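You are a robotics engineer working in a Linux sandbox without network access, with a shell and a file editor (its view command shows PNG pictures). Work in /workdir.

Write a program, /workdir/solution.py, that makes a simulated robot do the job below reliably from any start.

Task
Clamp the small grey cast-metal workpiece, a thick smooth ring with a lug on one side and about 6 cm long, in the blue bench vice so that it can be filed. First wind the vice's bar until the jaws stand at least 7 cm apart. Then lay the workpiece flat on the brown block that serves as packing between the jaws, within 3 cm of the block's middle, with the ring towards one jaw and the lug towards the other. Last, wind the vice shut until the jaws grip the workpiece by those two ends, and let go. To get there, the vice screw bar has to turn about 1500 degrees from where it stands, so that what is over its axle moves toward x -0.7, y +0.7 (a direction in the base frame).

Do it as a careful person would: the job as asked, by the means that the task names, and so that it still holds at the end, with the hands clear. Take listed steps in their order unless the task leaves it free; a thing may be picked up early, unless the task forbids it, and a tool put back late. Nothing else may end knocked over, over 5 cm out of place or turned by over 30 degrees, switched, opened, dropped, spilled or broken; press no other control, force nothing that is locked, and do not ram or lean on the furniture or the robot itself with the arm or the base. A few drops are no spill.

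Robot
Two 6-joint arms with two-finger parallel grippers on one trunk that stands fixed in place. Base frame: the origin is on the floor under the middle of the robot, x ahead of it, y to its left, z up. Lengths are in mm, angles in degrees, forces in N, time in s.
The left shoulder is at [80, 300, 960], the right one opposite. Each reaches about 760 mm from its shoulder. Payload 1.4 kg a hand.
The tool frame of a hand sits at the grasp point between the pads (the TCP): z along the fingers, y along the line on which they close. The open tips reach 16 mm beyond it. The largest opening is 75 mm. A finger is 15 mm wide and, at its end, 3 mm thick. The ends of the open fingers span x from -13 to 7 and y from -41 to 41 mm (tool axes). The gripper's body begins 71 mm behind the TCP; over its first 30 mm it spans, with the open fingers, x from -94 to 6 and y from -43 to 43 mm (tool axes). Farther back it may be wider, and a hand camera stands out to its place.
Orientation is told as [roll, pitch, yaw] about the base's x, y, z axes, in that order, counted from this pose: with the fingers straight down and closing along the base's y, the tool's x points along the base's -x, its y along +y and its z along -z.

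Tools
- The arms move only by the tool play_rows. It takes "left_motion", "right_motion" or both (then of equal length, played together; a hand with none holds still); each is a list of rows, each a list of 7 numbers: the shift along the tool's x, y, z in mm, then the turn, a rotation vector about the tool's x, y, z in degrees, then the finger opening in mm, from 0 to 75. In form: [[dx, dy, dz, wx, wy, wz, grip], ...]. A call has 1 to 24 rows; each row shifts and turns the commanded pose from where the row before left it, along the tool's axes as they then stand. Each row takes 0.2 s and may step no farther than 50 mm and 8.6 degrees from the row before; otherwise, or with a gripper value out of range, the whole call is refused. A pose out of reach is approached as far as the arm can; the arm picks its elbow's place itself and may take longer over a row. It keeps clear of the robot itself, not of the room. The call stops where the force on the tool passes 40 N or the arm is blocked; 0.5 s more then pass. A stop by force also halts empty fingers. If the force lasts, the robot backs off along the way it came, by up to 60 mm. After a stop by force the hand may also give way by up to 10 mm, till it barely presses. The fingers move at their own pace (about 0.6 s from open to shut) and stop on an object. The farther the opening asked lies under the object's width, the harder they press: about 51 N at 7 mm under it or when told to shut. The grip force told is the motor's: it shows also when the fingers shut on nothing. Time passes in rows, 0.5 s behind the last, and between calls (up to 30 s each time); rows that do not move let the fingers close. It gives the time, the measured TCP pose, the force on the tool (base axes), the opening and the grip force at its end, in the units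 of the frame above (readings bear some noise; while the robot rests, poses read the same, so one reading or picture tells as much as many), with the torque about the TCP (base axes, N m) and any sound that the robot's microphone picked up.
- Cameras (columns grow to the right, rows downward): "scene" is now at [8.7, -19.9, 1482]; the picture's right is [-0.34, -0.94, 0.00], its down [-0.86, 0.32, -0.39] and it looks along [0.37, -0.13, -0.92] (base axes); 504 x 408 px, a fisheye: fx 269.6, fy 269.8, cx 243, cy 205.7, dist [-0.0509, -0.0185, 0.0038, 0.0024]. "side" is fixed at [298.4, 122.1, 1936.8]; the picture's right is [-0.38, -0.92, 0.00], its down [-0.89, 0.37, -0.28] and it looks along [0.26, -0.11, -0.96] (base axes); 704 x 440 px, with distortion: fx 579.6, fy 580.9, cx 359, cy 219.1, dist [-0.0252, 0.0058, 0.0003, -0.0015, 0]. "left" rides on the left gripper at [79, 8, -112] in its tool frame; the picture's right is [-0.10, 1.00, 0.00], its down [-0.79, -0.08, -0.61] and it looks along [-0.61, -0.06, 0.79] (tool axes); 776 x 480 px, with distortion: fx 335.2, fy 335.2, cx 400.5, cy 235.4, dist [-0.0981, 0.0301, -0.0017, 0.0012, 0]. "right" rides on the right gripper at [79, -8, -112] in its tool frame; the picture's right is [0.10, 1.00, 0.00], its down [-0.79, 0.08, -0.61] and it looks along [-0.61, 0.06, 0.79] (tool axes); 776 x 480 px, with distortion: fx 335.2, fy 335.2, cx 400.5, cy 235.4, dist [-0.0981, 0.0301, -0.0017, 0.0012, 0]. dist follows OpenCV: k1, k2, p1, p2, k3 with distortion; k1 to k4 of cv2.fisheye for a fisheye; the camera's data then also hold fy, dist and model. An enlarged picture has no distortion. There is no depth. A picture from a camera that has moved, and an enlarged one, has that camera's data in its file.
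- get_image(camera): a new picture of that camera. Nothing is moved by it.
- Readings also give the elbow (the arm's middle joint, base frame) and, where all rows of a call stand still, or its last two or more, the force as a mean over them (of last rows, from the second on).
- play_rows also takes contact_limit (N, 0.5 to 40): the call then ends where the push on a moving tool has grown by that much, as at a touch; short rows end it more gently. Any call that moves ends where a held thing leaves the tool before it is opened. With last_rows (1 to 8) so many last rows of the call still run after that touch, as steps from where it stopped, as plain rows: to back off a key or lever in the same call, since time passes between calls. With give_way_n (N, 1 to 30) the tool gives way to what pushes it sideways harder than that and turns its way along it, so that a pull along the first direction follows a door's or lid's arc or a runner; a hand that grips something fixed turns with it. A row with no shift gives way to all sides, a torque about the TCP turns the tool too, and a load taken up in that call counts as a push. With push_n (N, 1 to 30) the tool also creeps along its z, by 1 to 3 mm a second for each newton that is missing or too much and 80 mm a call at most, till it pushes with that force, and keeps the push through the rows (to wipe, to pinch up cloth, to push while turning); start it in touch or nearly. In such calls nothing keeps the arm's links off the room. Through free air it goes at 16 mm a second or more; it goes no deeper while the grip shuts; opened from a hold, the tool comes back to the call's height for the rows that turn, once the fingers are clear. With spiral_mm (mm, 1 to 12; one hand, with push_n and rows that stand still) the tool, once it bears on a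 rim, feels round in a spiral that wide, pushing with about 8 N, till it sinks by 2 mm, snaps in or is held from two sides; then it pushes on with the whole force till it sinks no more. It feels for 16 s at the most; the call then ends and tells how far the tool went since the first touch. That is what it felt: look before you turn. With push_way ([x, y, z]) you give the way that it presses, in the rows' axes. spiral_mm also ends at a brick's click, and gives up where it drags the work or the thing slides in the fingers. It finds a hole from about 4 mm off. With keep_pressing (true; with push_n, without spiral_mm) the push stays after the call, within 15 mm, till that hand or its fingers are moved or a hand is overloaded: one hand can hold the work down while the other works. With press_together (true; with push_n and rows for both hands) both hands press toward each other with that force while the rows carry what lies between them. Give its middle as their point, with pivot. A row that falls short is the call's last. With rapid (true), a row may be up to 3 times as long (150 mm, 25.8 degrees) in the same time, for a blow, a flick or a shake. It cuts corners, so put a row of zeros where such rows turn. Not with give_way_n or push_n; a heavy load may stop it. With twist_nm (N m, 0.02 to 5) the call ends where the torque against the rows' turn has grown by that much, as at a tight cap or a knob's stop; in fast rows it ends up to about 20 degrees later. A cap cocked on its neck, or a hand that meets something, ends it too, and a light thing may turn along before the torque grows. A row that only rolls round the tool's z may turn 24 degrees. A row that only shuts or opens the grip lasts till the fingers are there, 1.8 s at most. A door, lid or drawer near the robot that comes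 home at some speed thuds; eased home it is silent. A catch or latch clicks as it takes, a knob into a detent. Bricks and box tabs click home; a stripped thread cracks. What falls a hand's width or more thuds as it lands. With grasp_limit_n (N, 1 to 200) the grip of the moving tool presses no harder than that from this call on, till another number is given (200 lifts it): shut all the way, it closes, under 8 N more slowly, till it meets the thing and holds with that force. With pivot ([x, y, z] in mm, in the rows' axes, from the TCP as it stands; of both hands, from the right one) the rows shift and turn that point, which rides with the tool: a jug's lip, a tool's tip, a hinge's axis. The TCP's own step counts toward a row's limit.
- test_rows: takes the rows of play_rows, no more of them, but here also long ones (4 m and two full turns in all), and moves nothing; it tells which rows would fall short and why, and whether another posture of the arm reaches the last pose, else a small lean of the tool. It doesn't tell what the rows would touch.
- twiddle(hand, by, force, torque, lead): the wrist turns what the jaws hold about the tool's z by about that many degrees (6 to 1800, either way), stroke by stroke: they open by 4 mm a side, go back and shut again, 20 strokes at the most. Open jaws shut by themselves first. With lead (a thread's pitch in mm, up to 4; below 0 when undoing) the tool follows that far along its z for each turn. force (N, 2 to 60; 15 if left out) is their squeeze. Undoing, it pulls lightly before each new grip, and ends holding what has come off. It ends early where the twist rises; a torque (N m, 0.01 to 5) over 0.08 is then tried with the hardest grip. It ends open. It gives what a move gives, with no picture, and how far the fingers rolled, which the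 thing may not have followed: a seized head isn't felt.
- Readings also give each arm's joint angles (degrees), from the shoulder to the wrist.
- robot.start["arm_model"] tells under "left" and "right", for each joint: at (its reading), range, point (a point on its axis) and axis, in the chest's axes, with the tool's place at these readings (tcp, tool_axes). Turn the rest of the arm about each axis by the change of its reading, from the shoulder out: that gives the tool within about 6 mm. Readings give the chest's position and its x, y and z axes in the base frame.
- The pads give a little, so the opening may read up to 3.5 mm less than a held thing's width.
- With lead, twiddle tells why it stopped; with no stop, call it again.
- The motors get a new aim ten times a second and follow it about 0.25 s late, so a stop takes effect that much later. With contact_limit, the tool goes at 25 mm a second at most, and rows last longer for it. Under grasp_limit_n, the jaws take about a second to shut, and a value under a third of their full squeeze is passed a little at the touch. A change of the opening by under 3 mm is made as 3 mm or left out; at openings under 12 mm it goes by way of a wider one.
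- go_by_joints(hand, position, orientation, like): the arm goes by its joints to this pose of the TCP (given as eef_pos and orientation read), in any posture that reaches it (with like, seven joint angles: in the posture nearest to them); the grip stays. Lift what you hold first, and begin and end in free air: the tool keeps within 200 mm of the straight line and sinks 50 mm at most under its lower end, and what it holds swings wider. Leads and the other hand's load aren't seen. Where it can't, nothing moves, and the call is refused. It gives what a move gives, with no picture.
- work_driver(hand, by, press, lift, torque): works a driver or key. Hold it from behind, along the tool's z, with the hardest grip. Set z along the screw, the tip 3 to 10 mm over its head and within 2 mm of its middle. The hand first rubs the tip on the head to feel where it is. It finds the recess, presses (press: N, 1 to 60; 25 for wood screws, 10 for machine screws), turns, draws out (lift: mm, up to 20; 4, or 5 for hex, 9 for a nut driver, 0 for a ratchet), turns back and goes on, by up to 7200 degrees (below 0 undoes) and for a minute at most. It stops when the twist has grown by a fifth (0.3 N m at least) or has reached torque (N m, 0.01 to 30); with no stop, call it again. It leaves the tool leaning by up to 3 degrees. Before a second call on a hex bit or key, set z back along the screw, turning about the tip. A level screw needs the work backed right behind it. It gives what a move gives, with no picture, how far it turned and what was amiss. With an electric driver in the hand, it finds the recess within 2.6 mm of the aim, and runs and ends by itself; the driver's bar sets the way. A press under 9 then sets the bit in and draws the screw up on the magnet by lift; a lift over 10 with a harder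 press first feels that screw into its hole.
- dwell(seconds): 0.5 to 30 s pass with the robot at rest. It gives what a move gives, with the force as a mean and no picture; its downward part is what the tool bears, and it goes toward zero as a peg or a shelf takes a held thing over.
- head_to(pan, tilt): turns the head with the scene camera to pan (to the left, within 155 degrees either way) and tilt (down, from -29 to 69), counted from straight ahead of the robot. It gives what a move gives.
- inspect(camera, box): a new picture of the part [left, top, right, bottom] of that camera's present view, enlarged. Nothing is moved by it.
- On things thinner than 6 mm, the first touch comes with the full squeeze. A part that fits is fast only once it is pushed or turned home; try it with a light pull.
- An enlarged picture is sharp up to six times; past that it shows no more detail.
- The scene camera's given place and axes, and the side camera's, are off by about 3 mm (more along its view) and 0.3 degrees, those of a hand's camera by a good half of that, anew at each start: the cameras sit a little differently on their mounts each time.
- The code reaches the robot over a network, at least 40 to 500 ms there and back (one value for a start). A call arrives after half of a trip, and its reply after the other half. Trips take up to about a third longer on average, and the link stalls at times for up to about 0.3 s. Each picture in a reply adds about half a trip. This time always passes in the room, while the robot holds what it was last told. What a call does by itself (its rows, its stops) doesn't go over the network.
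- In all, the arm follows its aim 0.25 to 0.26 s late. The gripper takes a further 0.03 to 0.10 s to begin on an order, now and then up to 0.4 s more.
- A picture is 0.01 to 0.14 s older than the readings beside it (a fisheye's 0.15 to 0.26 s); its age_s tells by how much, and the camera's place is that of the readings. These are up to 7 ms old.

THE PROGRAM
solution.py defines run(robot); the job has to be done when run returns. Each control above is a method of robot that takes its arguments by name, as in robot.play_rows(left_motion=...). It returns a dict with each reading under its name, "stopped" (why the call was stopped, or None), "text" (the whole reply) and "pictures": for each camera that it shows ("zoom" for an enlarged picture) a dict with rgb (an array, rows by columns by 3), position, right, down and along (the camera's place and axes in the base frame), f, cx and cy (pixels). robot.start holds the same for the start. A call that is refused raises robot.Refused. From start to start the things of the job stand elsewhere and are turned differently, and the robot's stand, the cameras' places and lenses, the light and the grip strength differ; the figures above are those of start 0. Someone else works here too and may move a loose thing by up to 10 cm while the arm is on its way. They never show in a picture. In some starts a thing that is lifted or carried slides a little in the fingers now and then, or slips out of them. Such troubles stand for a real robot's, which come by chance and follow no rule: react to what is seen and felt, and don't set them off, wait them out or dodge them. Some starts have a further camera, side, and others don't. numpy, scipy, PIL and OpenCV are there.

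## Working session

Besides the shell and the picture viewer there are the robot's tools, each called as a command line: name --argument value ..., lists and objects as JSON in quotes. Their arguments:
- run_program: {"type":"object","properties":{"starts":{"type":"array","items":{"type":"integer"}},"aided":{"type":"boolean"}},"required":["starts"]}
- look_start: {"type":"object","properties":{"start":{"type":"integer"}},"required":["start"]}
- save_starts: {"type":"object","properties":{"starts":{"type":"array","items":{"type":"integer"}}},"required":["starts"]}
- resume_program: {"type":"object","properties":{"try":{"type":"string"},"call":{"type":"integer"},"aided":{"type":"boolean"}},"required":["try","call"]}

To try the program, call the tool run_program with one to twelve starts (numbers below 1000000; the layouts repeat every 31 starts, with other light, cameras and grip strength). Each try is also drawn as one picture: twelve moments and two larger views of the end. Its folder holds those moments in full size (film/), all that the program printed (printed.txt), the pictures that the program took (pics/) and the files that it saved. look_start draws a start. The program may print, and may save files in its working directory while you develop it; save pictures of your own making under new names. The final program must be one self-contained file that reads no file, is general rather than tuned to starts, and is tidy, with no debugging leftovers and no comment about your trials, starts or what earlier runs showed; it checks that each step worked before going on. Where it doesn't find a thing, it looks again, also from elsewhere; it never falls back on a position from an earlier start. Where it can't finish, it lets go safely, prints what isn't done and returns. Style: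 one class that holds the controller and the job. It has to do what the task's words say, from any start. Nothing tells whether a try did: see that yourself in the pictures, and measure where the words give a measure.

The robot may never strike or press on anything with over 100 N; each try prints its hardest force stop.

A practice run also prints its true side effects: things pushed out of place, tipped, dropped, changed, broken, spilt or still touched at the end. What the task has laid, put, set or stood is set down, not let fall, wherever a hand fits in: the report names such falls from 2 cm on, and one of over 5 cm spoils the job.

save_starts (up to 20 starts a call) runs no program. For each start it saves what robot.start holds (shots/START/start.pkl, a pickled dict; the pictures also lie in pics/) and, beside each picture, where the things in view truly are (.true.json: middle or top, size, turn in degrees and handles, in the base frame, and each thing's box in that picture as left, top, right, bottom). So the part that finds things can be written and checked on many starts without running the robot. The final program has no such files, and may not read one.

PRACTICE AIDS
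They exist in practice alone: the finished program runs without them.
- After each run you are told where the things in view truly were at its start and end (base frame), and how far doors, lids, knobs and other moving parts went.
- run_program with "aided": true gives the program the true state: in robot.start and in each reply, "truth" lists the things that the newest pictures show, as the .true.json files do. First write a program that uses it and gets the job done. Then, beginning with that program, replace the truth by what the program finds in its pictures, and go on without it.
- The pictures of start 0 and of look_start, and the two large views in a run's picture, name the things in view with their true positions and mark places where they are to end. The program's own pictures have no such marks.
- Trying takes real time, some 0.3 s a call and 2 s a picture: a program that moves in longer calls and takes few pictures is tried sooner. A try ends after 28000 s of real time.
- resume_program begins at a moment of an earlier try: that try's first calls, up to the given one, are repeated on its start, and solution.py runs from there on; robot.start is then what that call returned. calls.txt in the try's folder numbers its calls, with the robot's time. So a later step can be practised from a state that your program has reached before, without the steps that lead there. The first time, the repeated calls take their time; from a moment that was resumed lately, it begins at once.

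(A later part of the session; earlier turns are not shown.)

```bash
cd /workdir; sed -n 268,578p dev/job.py
```

```text
            hulls += [middle + radius * np.vstack([circle(1.0, 8), np.eye(3), -np.eye(3)])
                      for middle, radius in zip(middles, radii) if radius > 0]
            hide(view, [apply(back, hull) for hull in hulls], 0.008)
        return view

    def look_at(self, point, half):
        """An enlarged view of what lies within half mm of this point, and the camera's pose in the vice frame."""
        local = apply(inverse(self.scene_to_vice @ camera_pose(self.scene)), [point])[0]
        pixels = np.clip(self.scene["f"] * half / np.linalg.norm(local), len(self.scene["hidden"][0]) / 12, 150)
        view = self.enlarge(project(self.scene, local), pixels)
        return view, self.scene_to_vice @ camera_pose(view)

    def adopt_vice(self, view, camera, gap):
        self.scene_to_vice, self.gap = camera @ inverse(camera_pose(view)), gap
        seen = inverse(self.scene_to_vice)
        self.vice = flat_pose(*apply(seen, [(0, 0, 70)])[0] - (0, 0, 70), heading(seen[:3, 0]))

    def find_vice(self):
        for pan, tilt in ((8, 45), (35, 40), (-25, 40), (8, 25), (70, 45), (-60, 45)):
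            self.turn_head(pan, tilt)
            for pixel in vice_candidates(self.scene):
                view = self.enlarge(pixel, 0.22 * self.scene["f"])
                camera, gap, found = search_vice(view)
                if found > 0.62:
                    self.adopt_vice(view, camera, gap)
                    sight = apply(self.vice, [(60.0, 110.0, 40.0)])[0] - self.scene["position"]
                    self.turn_head(heading(sight), np.degrees(np.arcsin(-unit(sight)[2])))
                    self.clear_the_view()
                    view, camera = self.look_at((0.0, 0.0, 65.0), 150.0)
                    fits = [fit_vice(view, camera, gap + wider, None, True) for wider in (-5.0, 0.0, 5.0)]
                    camera, gap, found = max(fits, key=lambda fit: fit[2])
                    if found > 0.62:
                        self.adopt_vice(view, camera, gap)
                        self.bar = find_bar(view, camera, gap)[0]
                        return
        raise RuntimeError("the vice was not found")

    def swing_clear(self, hand, points, margin):
        """Swing this parked arm outward till it keeps the margin from the hull of these points."""
        homes = self.home[hand] + np.outer(np.arange(0, 81, 10), (-MIRROR[hand], 0, 0, 0, 0, 0))
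        homes = homes[np.abs(homes[:, 0]) <= max(80, abs(homes[0, 0]))]
        free = np.minimum(self.clearance(hand, homes, AJAR, [solid(points, "wood", "room")]), margin)
        if free.argmax() > 0:
            self.home[hand] = homes[free.argmax()]
            self.park(hand)

    def clear_the_view(self):
        """Have the parked arms hide neither the vice nor the bench beside it."""
        eye = apply(inverse(self.vice), [self.scene["position"]])
        cone = np.vstack([eye, corners((0, 350), (-100, 400), (0,)), corners((-170,), (-90, 90), (-30, 130))])
        for hand in HANDS:
            self.swing_clear(hand, cone, 10.0)

    def measure_vice(self):
        """Look at the jaws' opening and the bar's angle again."""
        view, camera = self.look_at((-15.0, 0.0, 65.0), 150.0)
        fits = [fit_vice(view, camera, gap, None, False) for gap in np.arange(35.0, 84.0, 3.0)]
        camera, gap, found = max(fits, key=lambda fit: fit[2])
        if found < 0.5:
            raise RuntimeError("the vice's opening could not be measured")
        self.gap, self.bar = gap, find_bar(view, camera, gap)[0]

    def hand_view(self, hand):
        """A picture of the hand's camera with the fingers marked, and the camera's pose in the tool frame."""
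        view = view_of(self.robot.get_image(camera=hand)["pictures"][hand])
        rotation = Rotation.from_euler("xyz", self.reading[hand + "_orientation"], degrees=True).as_matrix()
        on_tool = inverse(frame(rotation @ turn_about(1, 180.0), self.reading[hand + "_eef_pos"])) @ camera_pose(view)
        hide(view, [apply(inverse(on_tool), hull) for hull in hand_hulls(self.reading[hand + "_finger_gap"])], 0.03)
        return view, on_tool

    def camera_model(self, hand, on_tool):
        """The hand camera's pose in the vice frame, and how it moves with each of the arm's errors."""
        def pose(error):
            mount = inverse(self.vice) @ shift(self.mount[hand] + error[6:])
            return mount @ forward(self.read_joints(hand) + error[:6]) @ on_tool
        camera = pose(self.error[hand])
        slope = [six_of(inverse(camera) @ pose(self.error[hand] + 0.01 * axis)) / 0.01 for axis in np.eye(9)]
        return camera, np.array(slope).T

    def correct_errors(self, hand, slope, miss, information, looseness):
        """Kalman step on the arm's errors, given a measured miss, the information on it and the landmark's own doubt."""
        information = np.linalg.solve(np.eye(6) + information @ looseness, information)
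        self.doubt[hand] = np.linalg.inv(np.linalg.inv(self.doubt[hand]) + slope.T @ information @ slope)
        self.error[hand] = self.error[hand] + self.doubt[hand] @ slope.T @ information @ miss

    def sight_vice(self, hand):
        """Take a picture with the hand's camera and learn from the vice in it where the hand truly is."""
        view, on_tool = self.hand_view(hand)
        moved = min(np.linalg.norm(self.read_joints(hand) - self.sighted_at[hand]) / 60.0, 1.0)
        self.doubt[hand] = self.doubt[hand] + moved * variances(0.15, 0.3, 0.5, 1.2, 0.8, 0.6, 1.5, 1.5, 1.5)
        self.sighted_at[hand] = self.read_joints(hand)
        camera, slope = self.camera_model(hand, on_tool)
        masked = dict(view, hidden=view["hidden"].copy())
        if self.held[hand] is not None:
            hide(masked, [apply(inverse(on_tool) @ self.held[hand], WORKPIECE_POINTS)], 0.03)
        seen, information, found = fit_hand_camera(masked, camera, slope @ self.doubt[hand] @ slope.T, self.fixtures())
        if found > 0.55:
            self.correct_errors(hand, slope, six_of(inverse(camera) @ seen), information,
                                variances(0.5, 0.5, 0.5, 0.1, 0.1, 0.1))
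        return view, on_tool

    def fixtures(self):
        return vice_pieces(self.gap, self.bar) + BENCH

    def sight_workpiece(self, hand):
        """Where the workpiece lies as this hand sees it; it serves as a landmark for the arm's errors, too.

        On the block the jaw hides it from the hand, and the vice is landmark enough.
        """
        view, on_tool = self.sight_vice(hand)
        if self.on_block():
            return self.piece
        camera, slope = self.camera_model(hand, on_tool)
        slope = -lever_matrix(inverse(self.piece) @ camera) @ slope
        looseness = variances(2.5, 2.5, 1.0, 0.3, 0.3, 1.5)
        spread = slope @ self.doubt[hand] @ slope.T + looseness
        reach = min(3.0 * np.sqrt(spread[:3, :3].trace() / 3) + 4.0, 36.0)
        seen = track_workpiece(view, camera, self.piece, reach, spread, self.fixtures())
        if seen.ring < 0.6:
            raise RuntimeError("the workpiece is not where it was seen")
        self.correct_errors(hand, slope, six_of(inverse(self.piece) @ seen.pose), seen.information, looseness)
        pose = self.tool(hand) @ on_tool @ inverse(camera) @ seen.pose
        middle = apply(pose, [UP * RING_HEIGHT / 2])[0]
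        return flat_pose(*middle - UP * RING_HEIGHT / 2, heading(pose[:3, 0]))

    def peek(self, place):
        """A hand camera's view of this place with the camera's pose in the vice frame, or None if no hand gets there."""
        azimuths, tilts = np.meshgrid(AZIMUTHS, TILTS)
        poses = pinch_pose(place, azimuths, tilts, 0.0)
        poses = shift(2.0 * drawn_back(poses)) @ poses
        costs = np.array([self.pose_costs(hand, poses, 0.0) + tilts / 5.0 for hand in HANDS])
        if np.isinf(costs.min()):
            return None
        side, *cell = np.unravel_index(costs.argmin(), costs.shape)
        hand = HANDS[side]
        self.travel(hand, self.solve(hand, poses[tuple(cell)]))
        view, on_tool = self.sight_vice(hand)
        camera = self.tool(hand) @ on_tool
        self.park(hand)
        return view, camera

    def find_workpiece(self):
        """Look for the workpiece where it last was, then all over the bench and on the block, then with the hands."""
        places = [np.array([x, y, 0.0]) for x in (90.0, 280.0) for y in (-130.0, 180.0, 370.0, 560.0)]
        places.append(np.array([-self.gap / 2, 0.0, BLOCK_TOP]))
        last = np.array([60.0, 120.0, 0.0]) if self.piece is None else self.piece[:3, 3]
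        places.sort(key=lambda place: np.linalg.norm(place - last))
        for close, place in itertools.product((False, True), places):
            look = self.peek(place) if close else self.look_at(place + 10.0 * UP, 125.0)
            seen = self.spot_workpiece(*look, place) if look else None
            if seen and seen.ring > 0.65 and seen.lug > 0.33:
                self.piece = seen.pose
                return
        raise RuntimeError("the workpiece was not found")

    def spot_workpiece(self, view, camera, place):
        candidates = ring_candidates(view, camera, place, 55.0 if place[2] else 150.0, place[2], 3)
        return best_of([search_workpiece(view, camera, ring, self.fixtures()) for ring in candidates], shift(place))

    def survey_bench(self):
        """Map the other loose things, which differ from the wood in tint, and choose free places to set the workpiece on."""
        middle, half, step = np.array([130.0, 200.0]), 380.0, 2.0
        view, camera = self.look_at((*middle, 0.0), 300.0)
        back = inverse(camera)
        hide(view, [apply(back, piece["points"]) for piece in vice_pieces(self.gap, self.bar)], 0.008)
        open_to_view = top_view(view, camera, middle, half, step, 8.0)[2]
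        hide(view, [apply(back @ self.piece, WORKPIECE_POINTS)], 0.005)
        layers, points, visible = top_view(view, camera, middle, half, step, 8.0)
        on_bench = distance_to(BENCH, points - 40.0 * UP) < -6.0
        tint = cv2.GaussianBlur(layers[..., 0], (0, 0), 1.0)
        tint -= np.median(tint[visible & on_bench])
        taken = ((tint > 0.028) | (tint < -0.055)) & visible & on_bench
        taken = cv2.morphologyEx(taken.astype(np.uint8), cv2.MORPH_OPEN, np.ones((3, 3), np.uint8))
        self.clutter = (middle - half, step, step * cv2.distanceTransform(1 - taken, cv2.DIST_L2, 5))
        free = (open_to_view & on_bench & (taken == 0)).astype(np.uint8)
        room = np.minimum(step * cv2.distanceTransform(free, cv2.DIST_L2, 5), distance_to(vice_pieces(self.gap), points))
        reach = np.min([np.linalg.norm(points - self.mount_pose(hand)[:3, 3], axis=-1) for hand in HANDS], axis=0)
        badness = np.maximum(reach, 560.0) + 0.3 * np.linalg.norm(points, axis=-1) + np.maximum(62.0 - room, 0.0)
        badness[room < 28.0] = np.inf
        self.stages = []
        while len(self.stages) < 16 and np.isfinite(badness.min()):
            self.stages.append(points.reshape(-1, 3)[badness.argmin()] * (1.0, 1.0, 0.0))
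            badness[np.linalg.norm(points - self.stages[-1], axis=-1) < 24.0] = np.inf

    # ------------------------------------------------------------------------------- winding

    def crank_poses(self, rotation, angles, gaps, back=0.0):
        """Tool poses with the shut fingertips through the bar's plane, at these angles about the screw."""
        angles, gaps = np.broadcast_arrays(np.atleast_1d(angles), gaps)
        spot = hub_at(0.0) + np.outer(gaps + back - self.depth, (-1.0, 0.0, 0.0)) + CRANK_RADIUS * spoke(angles)
        return frame(rotation, spot - rotation @ CRANK_POINT)

    def plan_crank(self):
        """The hand, and its fixed turn in the vice frame, that goes round the screw with the most room."""
        angles, gaps = corners(np.arange(0, 360, 30), (48.0, 80.0)).T
        trunk, best = self.trunk(), (0.0, None, None)
        for hand, azimuth, tilt, roll in itertools.product(HANDS, range(-30, 31, 10), range(60, 101, 10), range(-90, 91, 15)):
            rotation = hand_turn(azimuth, tilt, roll)
            poses = self.crank_poses(rotation, angles, gaps)
            joints = self.solve(hand, np.vstack([poses, self.crank_poses(rotation, angles, gaps, CRANK_STANDOFF)]))
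            score = min(joint_room(joints).min() / 12.0, joint_room(joints - (0, 0, 15, 0, 0, 0)).min() / 5.0,
                        (90.0 - np.abs(joints[:, 4]).max()) / 25.0, 1.2)
            if score > best[0]:
                middles, radii = self.body_balls(hand, joints[:len(poses)], 0.0)
                shank = np.linalg.norm(middles[0] - apply(poses[0], [CRANK_POINT]), axis=1) > 42.0
                before_bar = hub_at(0.0)[0] - gaps[:, None] - middles[..., 0] - radii
                room = min((distance_to(vice_pieces(0.0)[len(FIXED_HALF):], middles + np.outer(gaps, (1, 0, 0))[:, None])
                            - radii).min(), (distance_to(BENCH, middles) - radii).min(), before_bar[:, shank].min(),
                           self.clearance(hand, joints, 0.0, trunk).min())
                score = min(score, room / 10.0) + (rotation[0] @ FINGER_AXIS - 1.0)
                if score > best[0]:
                    best = (score, hand, rotation)
        if best[1] is None:
            raise RuntimeError("neither hand can go round the vice's screw")
        return best[1:]

    def reach_for_bar(self):
        """Put the shut fingertips through the bar's plane, midway between its two arms."""
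        hand, rotation = self.crank
        in_view = np.degrees(np.arctan2(*rotation[1:, 0]))
        self.finger = in_view + wrap(self.bar + 90.0 - in_view, 180.0)
        self.bar = self.finger + 90.0
        self.set_opening(hand, 0.0)
        for angle in sorted((in_view - 50.0, in_view + 50.0), key=lambda angle: -abs(angle - self.finger)):
            self.travel(hand, self.solve(hand, self.crank_poses(rotation, angle, self.gap, CRANK_STANDOFF)[0]))
            self.sight_vice(hand)
        stand = self.crank_poses(rotation, self.finger, self.gap, CRANK_STANDOFF)[0]
        self.approach(hand, stand, (), 3.0)
        self.slide(hand, self.crank_poses(rotation, self.finger, self.gap)[0])

    def bar_and_gap(self, finger):
        """Where the bar and the jaw stand once the fingertips have come round to this angle."""
        bar = np.clip(self.bar, finger + CRANK_LEAD, finger + 180.0 - CRANK_LEAD)
        return bar, self.gap + (bar - self.bar) / DEGREES_PER_MM

    def push_bar(self, by, twist):
        """Take the fingertips round the screw, leaning on the bar with this twist (N m); gives the twist felt."""
        hand, rotation = self.crank
        angles = self.finger + np.linspace(0.0, by, int(abs(by) / 5) + 2)[1:]
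        joints = self.solve(hand, self.crank_poses(rotation, angles, self.bar_and_gap(angles)[1]))
        force = 1000.0 / CRANK_RADIUS * (twist * spoke(angles + 90.0) + 0.6 * abs(twist) * (spoke(angles) + (1, 0, 0)))
        self.lag[hand] = np.zeros(6)
        self.move(hand, joints + np.einsum("njk,nk->nj", self.softness(hand, joints), force), 22.0)
        spot = apply(self.tool(hand), [CRANK_POINT])[0] - hub_at(self.gap)
        self.finger = angles[-1] + wrap(np.degrees(np.arctan2(spot[1], spot[2])) - angles[-1])
        self.bar, self.gap = self.bar_and_gap(self.finger)
        return np.cross(self.push(hand), spot)[0] / 1000.0

    def wind(self, by):
        """Turn the bar by this much or till it won't go on, and measure the vice again; tells whether it was blocked."""
        hand, rotation = self.crank
        self.reach_for_bar()
        sense, goal, twist, blocked = np.sign(by), self.bar + by, 0.0, False
        for stroke in range(int(abs(by) / 25) + 10):
            gently = stroke in (1, 2) or (sense < 0 and self.gap < GRIPPED + 4.0)
            step = min(32.0 if gently else 100.0, sense * (goal - self.bar)) if stroke else 90.0 - CRANK_LEAD
            if blocked or step < 6.0:
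                break
            before = self.finger
            felt = sense * self.push_bar(sense * step, sense * twist)
            short = step - sense * (self.finger - before)
            hard = twist == MOST_TWIST or np.linalg.norm(self.reading[hand + "_ft_force"]) > 25.0
            blocked = short > 55.0 or (hard and short > 0.7 * step)
            twist = np.clip(twist + 0.5 * (felt - twist), 0.0, MOST_TWIST)
        self.push_bar(0.0, 0.0)
        self.push_bar(0.5 * (self.bar - 90.0 - self.finger), 0.0)
        self.slide(hand, self.crank_poses(rotation, self.finger, self.gap, CRANK_STANDOFF)[0])
        self.park(hand)
        expected = self.gap
        self.measure_vice()
        if blocked and abs(self.gap - GRIPPED) > 3.0:
            self.depth = max(self.depth - 3.0, -9.0)
        elif sense * (expected - self.gap) > 2.5:
            self.depth = min(self.depth + 3.0, 9.0)
        return blocked

    def open_vice(self):
        """Wind the jaws well apart and leave the bar level, out of the hands' way."""
        by = (WIDE - self.gap) * DEGREES_PER_MM
        self.wind(by - wrap(self.bar + by - 90.0, 180.0))

    def shut_vice(self):
        """Wind the jaws onto the workpiece; it is clamped once a fresh push no longer turns the bar."""
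        gap, bar = self.gap, self.bar
        blocked = self.wind((GRIPPED - 6.0 - gap) * DEGREES_PER_MM)
        still = abs(self.gap - gap) < 1.0 and abs(wrap(self.bar - bar, 180.0)) < 15.0
        self.clamped = blocked and still and abs(self.gap - GRIPPED) < 3.0
        self.laid, self.mendings = self.gap > GRIPPED - 3.0, 0

    # ------------------------------------------------------------- planning the workpiece's moves

    def pose_costs(self, hand, poses, opening):
        """For each tool pose, how tight it is for the joints, the reach and the things about; endless if it won't do."""
        joints = self.solve(hand, poses)
        costs, possible = np.full(joints.shape[:-1], np.inf), self.room_in_joints(hand, joints) > 0.1
        joints = joints[possible]
        slack = (UPPER_ARM + FOREARM) * (1.0 - np.cos(np.radians(joints[:, 2] - ELBOW_STRAIGHT) / 2))
        room = joint_room(joints + (0, 0, 1, 0, 0, 0) * np.maximum(90.0 - joints[:, 2:3], 0.0))
        clear = self.clearance(hand, joints, opening, self.fixtures() + self.robot_parts(hand))
        tightness = 8.0 * np.exp(-slack / 7.0) + 8.0 * np.exp(-room / 5.0) + 20.0 * np.exp(-np.maximum(clear, 0) / 3.0)
        costs[possible] = np.where(clear > 2.5, tightness, np.inf)
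        return costs

    def station_table(self, place, offset=0.0, lifts=LIFTS[:-1]):
        """For each hand, azimuth and tilt: the cost of pinching the ring at this place, and the fingertips' lift."""
        azimuths, tilts = np.meshgrid(AZIMUTHS + offset, TILTS, indexing="ij")
        costs = np.full((len(lifts), len(HANDS), *tilts.shape), np.inf)
        parts = np.array([0.2, 0.5, 1.0])[:, None]
        for (level, lift), (side, hand) in itertools.product(enumerate(lifts), enumerate(HANDS)):
            poses = pinch_pose(place, azimuths, tilts, lift)
            cost = self.pose_costs(hand, poses, AJAR) + LIFT_COSTS[level] + np.abs(tilts - 30.0) / 25.0
```

```bash
cd /workdir; sed -n 1,380p dev/core.py
```

```text
"""Clamp the cast ring in the bench vice: wind open, lay the ring on the block, wind shut.

Lengths are in mm and angles in degrees. Planning is done in the vice frame: its origin lies on
the bench top under the middle of the fixed jaw's face, x runs along the screw away from the bar,
and z is up. The workpiece frame lies under the middle of the ring, with x towards the lug.
"""
import heapq
import itertools
import re
from collections import namedtuple

import cv2
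import numpy as np
from scipy.spatial import ConvexHull
from scipy.spatial.transform import Rotation

HANDS = ("left", "right")
OTHER = {"left": "right", "right": "left"}
MIRROR = {"left": -1.0, "right": 1.0}
UP = np.array([0.0, 0.0, 1.0])

# The arm. Joints: turn, shoulder, elbow, wrist pitch, wrist swing, roll (the same for both sides).
SHOULDER_OUT, UPPER_ARM, FOREARM, WRIST, ELBOW_STRAIGHT = 20.0, 264.0, 252.2, 74.0, 13.75
WRIST_TO_TCP = np.array([44.0, 0.0, 166.4])
JOINT_LOW = np.array([-140.0, -88.0, ELBOW_STRAIGHT + 8, -88.0, -88.0, -118.0])
JOINT_HIGH = np.array([140.0, 118.0, 175.0, 88.0, 88.0, 118.0])
STIFFNESS = np.array([80.0, 80.0, 80.0, 10.0, 10.0, 10.0])  # N m per radian
PARKED = np.array([0.0, -30.0, 105.0, 70.0, 0.0, 0.0])
OPEN, AJAR = 75.0, 50.0
TRAVEL_ROOM = 35.0  # what a travelling arm keeps from things, where its start and goal allow it
TIP_CORNER, PINCH_POINT = np.array([[6.5, 0.0, 16.0], [0.0, 0.0, 8.0]])

# The vice and the workpiece.
DEGREES_PER_MM = 60.0
AXLE_HEIGHT, BAR_OUT, BAR_HALF, BAR_RADIUS = 46.0, 74.5, 85.0, 4.7
BLOCK_FROM_JAW, BLOCK_TOP = 25.0, 92.0
BENCH_EDGE = -12.0
RING_RADIUS, HOLE_RADIUS, RING_HEIGHT = 17.0, 11.0, 18.0
EAR_END, LUG_END, BOSS_RADIUS = -21.0, 41.0, 6.0

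# Pinching: the hand's headings and leans that are tried, and the fingertips' heights over the support.
AZIMUTHS = np.arange(0.0, 360.0, 10.0)
TILTS = np.array([10.0, 20.0, 30.0, 38.0, 45.0, 50.0, 55.0, 59.0, 63.0, 66.0, 69.0])
LIFTS, LIFT_COSTS = (4.0, 9.0, 14.0), (1.0, 6.0, 32.0)  # the last only for laying on the block
CARRY, BLOCKED, CLUTTER_HEIGHT = 50.0, 9.0, 21.0
HOPELESS = 200.0  # a plan's cost that counts as no plan
MOST_STEPS, MOST_FAILURES = 30, 6  # in all, and in a row

# Dragging: how far short of the ring's middle the fingertips go into its hole, and how hard (N) they lean on its rim.
HOOK_SHORTS, HOOK_PRESS = (3.0, 5.5), 1.9

# Nudging the lug sideways: the fingertips' heights over the block, and the degrees that the workpiece turns a mm.
NUDGE_LIFTS, NUDGE_RATE = (5.0, 8.0), 1.5

# Winding: the place on the shut fingers that pushes the bar, its circle, and the stand before it.
CRANK_POINT, CRANK_RADIUS, CRANK_STANDOFF = np.array([-5.0, 0.0, 0.0]), 64.0, 45.0
CRANK_LEAD = 17.0
WIDE, GRIPPED = 77.0, 61.0  # the jaws' opening for loading, and with the workpiece clamped by its ends
MOST_TWIST = 0.42  # N m that the hand leans on the bar with, before it also trails
FINGER_AXIS = np.array([0.39, 0.0, 0.92])

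Sighting = namedtuple("Sighting", "pose information ring lug")
Station = namedtuple("Station", "hand place azimuth tilt lift")


# ---------------------------------------------------------------------------------- geometry

def turn(vector):
    return Rotation.from_rotvec(np.array(vector, float), degrees=True).as_matrix()


def turn_about(axis, angle):
    return turn(np.multiply.outer(angle, np.eye(3)[axis]).reshape(-1, 3)).reshape(*np.shape(angle), 3, 3)


def rotation_vector(matrix):
    return Rotation.from_matrix(matrix).as_rotvec(degrees=True)


def frame(rotation=np.eye(3), position=(0.0, 0.0, 0.0)):
    """One pose matrix, or a stack of them."""
    stack = np.broadcast_shapes(np.shape(rotation)[:-2], np.shape(position)[:-1])
    pose = np.zeros((*stack, 4, 4))
    pose[..., :3, :3], pose[..., :3, 3], pose[..., 3, 3] = rotation, position, 1.0
    return pose


def difference(pose, other):
    """The shift and the turn, in the common frame, that lead from the other pose to this one."""
    return np.concatenate([(pose - other)[:3, 3], rotation_vector(pose[:3, :3] @ other[:3, :3].T)])


def displaced(pose, six):
    return frame(turn(six[..., 3:]) @ pose[..., :3, :3], pose[..., :3, 3] + six[..., :3])


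def lever_matrix(pose):
    """Takes a small move given in the pose's own frame to the same move in the outer frame."""
    rotation = pose[:3, :3]
    return np.block([[rotation, np.radians(np.cross(pose[:3, 3], rotation.T).T)], [np.zeros((3, 3)), rotation]])


def shift(vector):
    return frame(position=vector)


def small_move(six):
    return frame(turn(six[3:6]), six[:3])


def six_of(pose):
    return np.concatenate([pose[..., :3, 3], rotation_vector(pose[..., :3, :3])], axis=-1)


def inverse(pose):
    return np.linalg.inv(pose)


def apply(pose, points):
    return np.asarray(points, float) @ np.swapaxes(pose[..., :3, :3], -1, -2) + pose[..., None, :3, 3]


def unit(vectors):
    return vectors / (np.linalg.norm(vectors, axis=-1, keepdims=True) + 1e-12)


def wrap(angle, period=360.0):
    return (angle + period / 2) % period - period / 2


def heading(vector):
    return np.degrees(np.arctan2(vector[..., 1], vector[..., 0]))


def direction(angle):
    angle = np.radians(angle)
    return np.stack([np.cos(angle), np.sin(angle), 0 * angle], axis=-1)


def flat_pose(x, y, z, yaw):
    return frame(turn_about(2, yaw), (x, y, z))


def hand_turn(azimuth, tilt, roll=0.0):
    """Fingers leaning by tilt from straight down towards azimuth, then rolled about themselves."""
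    return turn_about(2, azimuth) @ turn_about(1, 180.0 - np.asarray(tilt)) @ turn_about(2, roll)


def straight(start, end, step=8.0):
    """Poses along a straight line, without the first."""
    way = difference(end, start)
    count = int(max(np.linalg.norm(way[:3]) / step, np.linalg.norm(way[3:]) / 4.0)) + 1
    return displaced(start, np.arange(1, count + 1)[:, None] / count * way)


def pinch_pose(place, azimuth, tilt, lift):
    """The tool about a ring that lies at this place, with the fingertips lift above what it lies on."""
    rotation = hand_turn(azimuth, tilt)
    height = lift - (rotation @ (TIP_CORNER - PINCH_POINT))[..., 2]
    return frame(rotation, place + np.multiply.outer(height, UP) - rotation @ PINCH_POINT)


def hook_pose(place, azimuth, tilt, roll, short):
    """The shut fingertips in the hole of a ring at this place, and the slope of the edge that rests on its rim."""
    rotation, side = hand_turn(azimuth, tilt, roll), -np.sign(roll)[..., None] * np.eye(3)[1]
    rise = (rotation[..., 2, :] * unit(side / 3.0 - UP)).sum(-1)
    depth = np.clip(0.8 * rise * (HOLE_RADIUS - short), 0.0, None)
    tip = place - short[..., None] * direction(azimuth) + np.multiply.outer(RING_HEIGHT - depth, UP)
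    return frame(rotation, tip - (rotation @ (TIP_CORNER + 3.0 * side)[..., None])[..., 0]), np.degrees(np.arcsin(rise))


def drawn_back(pose):
    """The offset from which the empty hand comes in to this pose."""
    return 30.0 * UP - 60.0 * pose[..., :3, 2]


# -------------------------------------------------------------------------------- kinematics

def arm_points(joints):
    """Elbow, wrist pitch axis and wrist centre, from the arm's mount."""
    outward = direction(joints[..., 0])
    point, points = SHOULDER_OUT * outward, []
    leans = np.cumsum(joints[..., 1:4], axis=-1) - [0.0, ELBOW_STRAIGHT, 0.0]
    for k, length in enumerate((UPPER_ARM, FOREARM, WRIST)):
        lean = np.radians(leans[..., k, None])
        point = point + length * (np.sin(lean) * outward + np.cos(lean) * [0.0, 0.0, 1.0])
        points.append(point)
    return points


def forward(joints):
    """The tool's pose from the arm's mount."""
    rotation = (turn_about(2, joints[..., 0]) @ turn_about(1, joints[..., 1:4].sum(-1))
                @ turn_about(0, joints[..., 4]) @ turn_about(2, joints[..., 5]))
    return frame(rotation, arm_points(joints)[2] + rotation @ WRIST_TO_TCP)


def backward(pose):
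    """Joints for a tool pose from the arm's mount; out of reach gives the arm at full stretch towards it."""
    wrist = pose[..., :3, 3] - pose[..., :3, :3] @ WRIST_TO_TCP
    azimuth = heading(wrist)
    rest = turn_about(2, -azimuth) @ pose[..., :3, :3]
    pitch = np.arctan2(rest[..., 0, 2], rest[..., 2, 2]) % (2 * np.pi)
    out = np.hypot(wrist[..., 0], wrist[..., 1]) - SHOULDER_OUT - WRIST * np.sin(pitch)
    up = wrist[..., 2] - WRIST * np.cos(pitch)
    bend = np.arccos(np.clip((out**2 + up**2 - UPPER_ARM**2 - FOREARM**2) / (2 * UPPER_ARM * FOREARM), -1, 1))
    bend = np.maximum(bend, np.radians(JOINT_LOW[2] - ELBOW_STRAIGHT))
    shoulder = np.arctan2(out, up) - np.arctan2(FOREARM * np.sin(bend), UPPER_ARM + FOREARM * np.cos(bend))
    elbow = bend + np.radians(ELBOW_STRAIGHT)
    swing = -np.arcsin(np.clip(rest[..., 1, 2], -1, 1))
    roll = np.arctan2(rest[..., 1, 0], rest[..., 1, 1])
    return np.degrees(np.stack([np.radians(azimuth), shoulder, elbow, pitch - shoulder - elbow, swing, roll], -1))


def joint_room(joints):
    """How far the tightest joint is from its end; negative where the pose can't be taken."""
    return np.minimum(joints - JOINT_LOW, JOINT_HIGH - joints).min(-1)


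# ------------------------------------------------------------------------------------ shapes

def corners(*spans):
    return np.array(list(itertools.product(*spans)), float)


def circle(radius, count):
    return radius * direction((np.arange(count) + 0.5) * 360.0 / count)


def extruded(profile, half_width):
    return np.array([(x, side * half_width, z) for x, z in profile for side in (-1, 1)], float)


def cylinder(radius, low, high, x=0.0, count=24):
    return np.vstack([circle(radius, count) + (x, 0.0, z) for z in (low, high)])


def solid(points, stuff, part, rounding=0.0):
    """A convex piece: the hull of the points, grown by the rounding."""
    hull = ConvexHull(points)
    faces = hull.equations
    edges = [(*np.delete(simplex, k), f, g)
             for f, (simplex, neighbours) in enumerate(zip(hull.simplices, hull.neighbors))
             for k, g in enumerate(neighbours) if f < g and faces[f, :3] @ faces[g, :3] < 0.9999]
    planes = np.unique(faces.round(5), axis=0) - [0.0, 0.0, 0.0, rounding]
    return dict(points=points, faces=faces, planes=planes, edges=np.array(edges),
                stuff=stuff, part=part, rounding=rounding)


def placed(pieces, pose):
    back = inverse(pose)
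    return [dict(piece, points=apply(pose, piece["points"]), faces=piece["faces"] @ back,
                 planes=piece["planes"] @ back) for piece in pieces]


def vice_halves():
    """The fixed half, and the moving half with the block that rides on it, as they stand with the jaws shut."""
    plate = corners((0, 8.2), (-70.5, 70.5), (99, 125))
    jaw = corners((10.7, 23.5), (-68.3, 68.3), (101.3, 123.8))
    rim = circle(18.5, 16)
    rim = rim + np.c_[np.where(rim[:, 0] > 0, 100.9, 13.1), np.sign(rim[:, 1]) * 63.8, np.zeros(16)]
    fixed = [solid(plate, "steel", "vice"), solid(jaw, "blue", "vice", 2.5),
             solid(corners((13.4, 112.7), (-37.2, 37.2), (5, 66.6)), "blue", "vice", 2.5),
             solid(extruded([(13.4, 64), (48, 64), (36.1, 123.6), (13.4, 123.6)], 37.2), "blue", "vice", 2.5),
             solid(np.vstack([rim + (0, 0, 2.5), rim + (0, 0, 11.5)]), "blue", "vice", 2.5)]
    hub = cylinder(14.5, 56, 85, count=16)[:, ::-1] + (0, 0, AXLE_HEIGHT)
    lower = extruded([(11.1, 33.5), (53.4, 33.5), (53.4, 69.2), (39.7, 95.7), (11.1, 95.7)], 34.7)
    upper = extruded([(11.1, 90.7), (39.7, 95.7), (32.3, 123.2), (11.1, 123.2)], 34.7)
    moving = [solid(points * (-1, 1, 1), stuff, "jaw", rounding) for points, stuff, rounding in (
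        (plate, "steel", 0.0), (jaw, "blue", 2.5), (lower, "blue", 2.5), (upper, "blue", 2.5),
        (hub, "steel", 0.0), (corners((-90, 12), (-17, 17), (30, 62)), "steel", 0.0))]
    block = corners(BLOCK_FROM_JAW + np.array([-28, 28]), (-52, 52), (65, BLOCK_TOP - 3))
    return fixed, moving + [solid(block, "cork", "block", 3.0)]


FIXED_HALF, MOVING_HALF = vice_halves()
BAR = [solid(corners((-0.1, 0.1), (-0.1, 0.1), (5 - BAR_HALF, BAR_HALF - 5)), "steel", "bar", BAR_RADIUS)]
BENCH = [solid(corners((BENCH_EDGE, 900), (-190, 1500), (-900, 0)), "wood", "bench")]
WORKPIECE = [solid(cylinder(RING_RADIUS - 0.6, 0.6, RING_HEIGHT - 0.8), "cast", "ring", 0.7),
             solid(corners((15, 31), (-4.5, 4.5), (0.6, 7.4)), "cast", "lug", 0.6),
             solid(cylinder(5.5, 0.6, 11.6, x=35.0, count=12), "cast", "lug", 0.6),
             solid(corners((EAR_END + 0.6, -15), (-5, 5), (1, 17)), "cast", "ears", 0.6)]
WORKPIECE_POINTS = np.vstack([piece["points"] for piece in WORKPIECE])
WORKPIECE_BALLS = np.array([(0, 0, 9, 20), (25, 0, 4, 7), (35, 0, 6, 8)], float)


def spoke(angle):
    """The direction of the bar at this angle, which counts from upright towards +y, the way that opens."""
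    return direction(90.0 - angle)[..., (2, 0, 1)]


def hub_at(gap):
    return np.array([-gap - BAR_OUT, 0.0, AXLE_HEIGHT])


def vice_pieces(gap, bar=None):
    pieces = FIXED_HALF + placed(MOVING_HALF, shift((-gap, 0.0, 0.0)))
    return pieces if bar is None else pieces + placed(BAR, frame(turn_about(0, -bar), hub_at(gap)))


def distance_to(pieces, points):
    """Distance of each point from the nearest piece: negative inside, on the safe side at corners."""
    columns = np.ascontiguousarray(points.reshape(-1, 3).T, np.float32)
    nearest = np.full(columns.shape[1], 1e3, np.float32)
    for piece in pieces:
        planes = piece["planes"].astype(np.float32)
        np.minimum(nearest, (planes[:, :3] @ columns + planes[:, 3:]).max(0), out=nearest)
    return nearest.reshape(points.shape[:-1])


def finger_section(z):
    """Back edge (tool x) and thickness of a finger at this tool z."""
    return np.interp(-z, (-16, -4, 16, 31, 44), (-5, -15, -32, -55, -93)), 3.0 + (16.0 - z) / 3.0


def carriage(opening, side):
    return corners((-94, -35), side * (opening / 2 + np.array([0, 42])), (-52, -75))


def hand_balls(hand, opening):
    """The hand as balls in the tool frame: x, y, z, radius. The fingertips may come nearer to things than the rest."""
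    balls = []
    for z in (16, 10, 4, -4, -12, -21, -31, -44, -56):
        back, thickness = finger_section(z)
        for x in np.linspace(back, 6.5, 2 + int(-back / 18)):
            balls += [(x, side * (opening / 2 + y), z, np.interp(z, (-40, 10), (0, -3)))
                      for side in (-1, 1) for y in (0, thickness)]
    body = [corners((-94, -60, -27, 7), (-43, -14, 14, 43), (-62, -88)), carriage(opening, 1), carriage(opening, -1)]
    balls += [(*point, 0) for point in np.vstack(body)]
    balls += [(-44, 0, -105, 32), (-44, 0, -135, 32), (-44, 0, -166, 48), (-88, 0, -100, 18)]
    balls += [(x, 0, -128, 7) for x in (5, 25, 45, 62)] + [(85.5, -8 * MIRROR[hand], -120.5, 13)]
    return np.array(balls, float)


def hand_hulls(opening):
    """Point sets whose hulls cover the fingers and the gripper's body, in the tool frame."""
    hulls = [corners((-95, 8), (-44, 44), (-92, -56)), carriage(opening, 1), carriage(opening, -1)]
    for side, levels in itertools.product((-1, 1), ((16, -16), (-16, -31), (-31, -44, -66))):
        hulls.append(np.vstack([corners((finger_section(z)[0], 7),
                                        side * (opening / 2 + np.array([0, finger_section(z)[1]])), (z,))
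                                for z in levels]))
    return hulls


# ------------------------------------------------------------------------------------ vision

def camera_pose(picture):
    left, _, right = np.linalg.svd(np.array([picture["right"], picture["down"], picture["along"]]).T)
    return frame(left @ right, picture["position"])


def project(picture, points):
    """Pixels of points given in the camera's frame."""
    depth = np.maximum(points[..., 2], 1.0)
    x, y = points[..., 0] / depth, points[..., 1] / depth
    square, k = x * x + y * y, picture.get("dist")
    if picture.get("model") == "fisheye":
        angle = np.arctan(np.sqrt(square))
        scale = angle * np.polyval([*k[3::-1], 1.0], angle**2) / np.sqrt(square + 1e-12)
        x, y = x * scale, y * scale
    elif k is not None:
        square = np.minimum(square, 4.0)
        scale = np.polyval([k[4], k[1], k[0], 1.0], square)
        x, y = (x * scale + 2 * k[2] * x * y + k[3] * (square + 2 * x * x),
                y * scale + k[2] * (square + 2 * y * y) + 2 * k[3] * x * y)
    return np.stack([picture["f"] * x + picture["cx"], picture.get("fy", picture["f"]) * y + picture["cy"]], -1)


def sample(image, pixels):
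    pixels = pixels.astype(np.float32)
    return cv2.remap(image, pixels[..., 0], pixels[..., 1], cv2.INTER_LINEAR, borderMode=cv2.BORDER_REPLICATE)


def view_of(picture):
    """The picture with its layers: relative blueness and brightness, then both as they are."""
    rgb = cv2.GaussianBlur(picture["rgb"].astype(np.float32), (0, 0), 0.8)
    light, blue = rgb.sum(2) + 30.0, rgb[..., 2] - rgb[..., 0]
    layers = np.dstack([blue / light, 0.15 * np.log(light), blue, light]).astype(np.float32)
    return dict(picture, layers=layers, hidden=np.zeros(light.shape, np.uint8))
```

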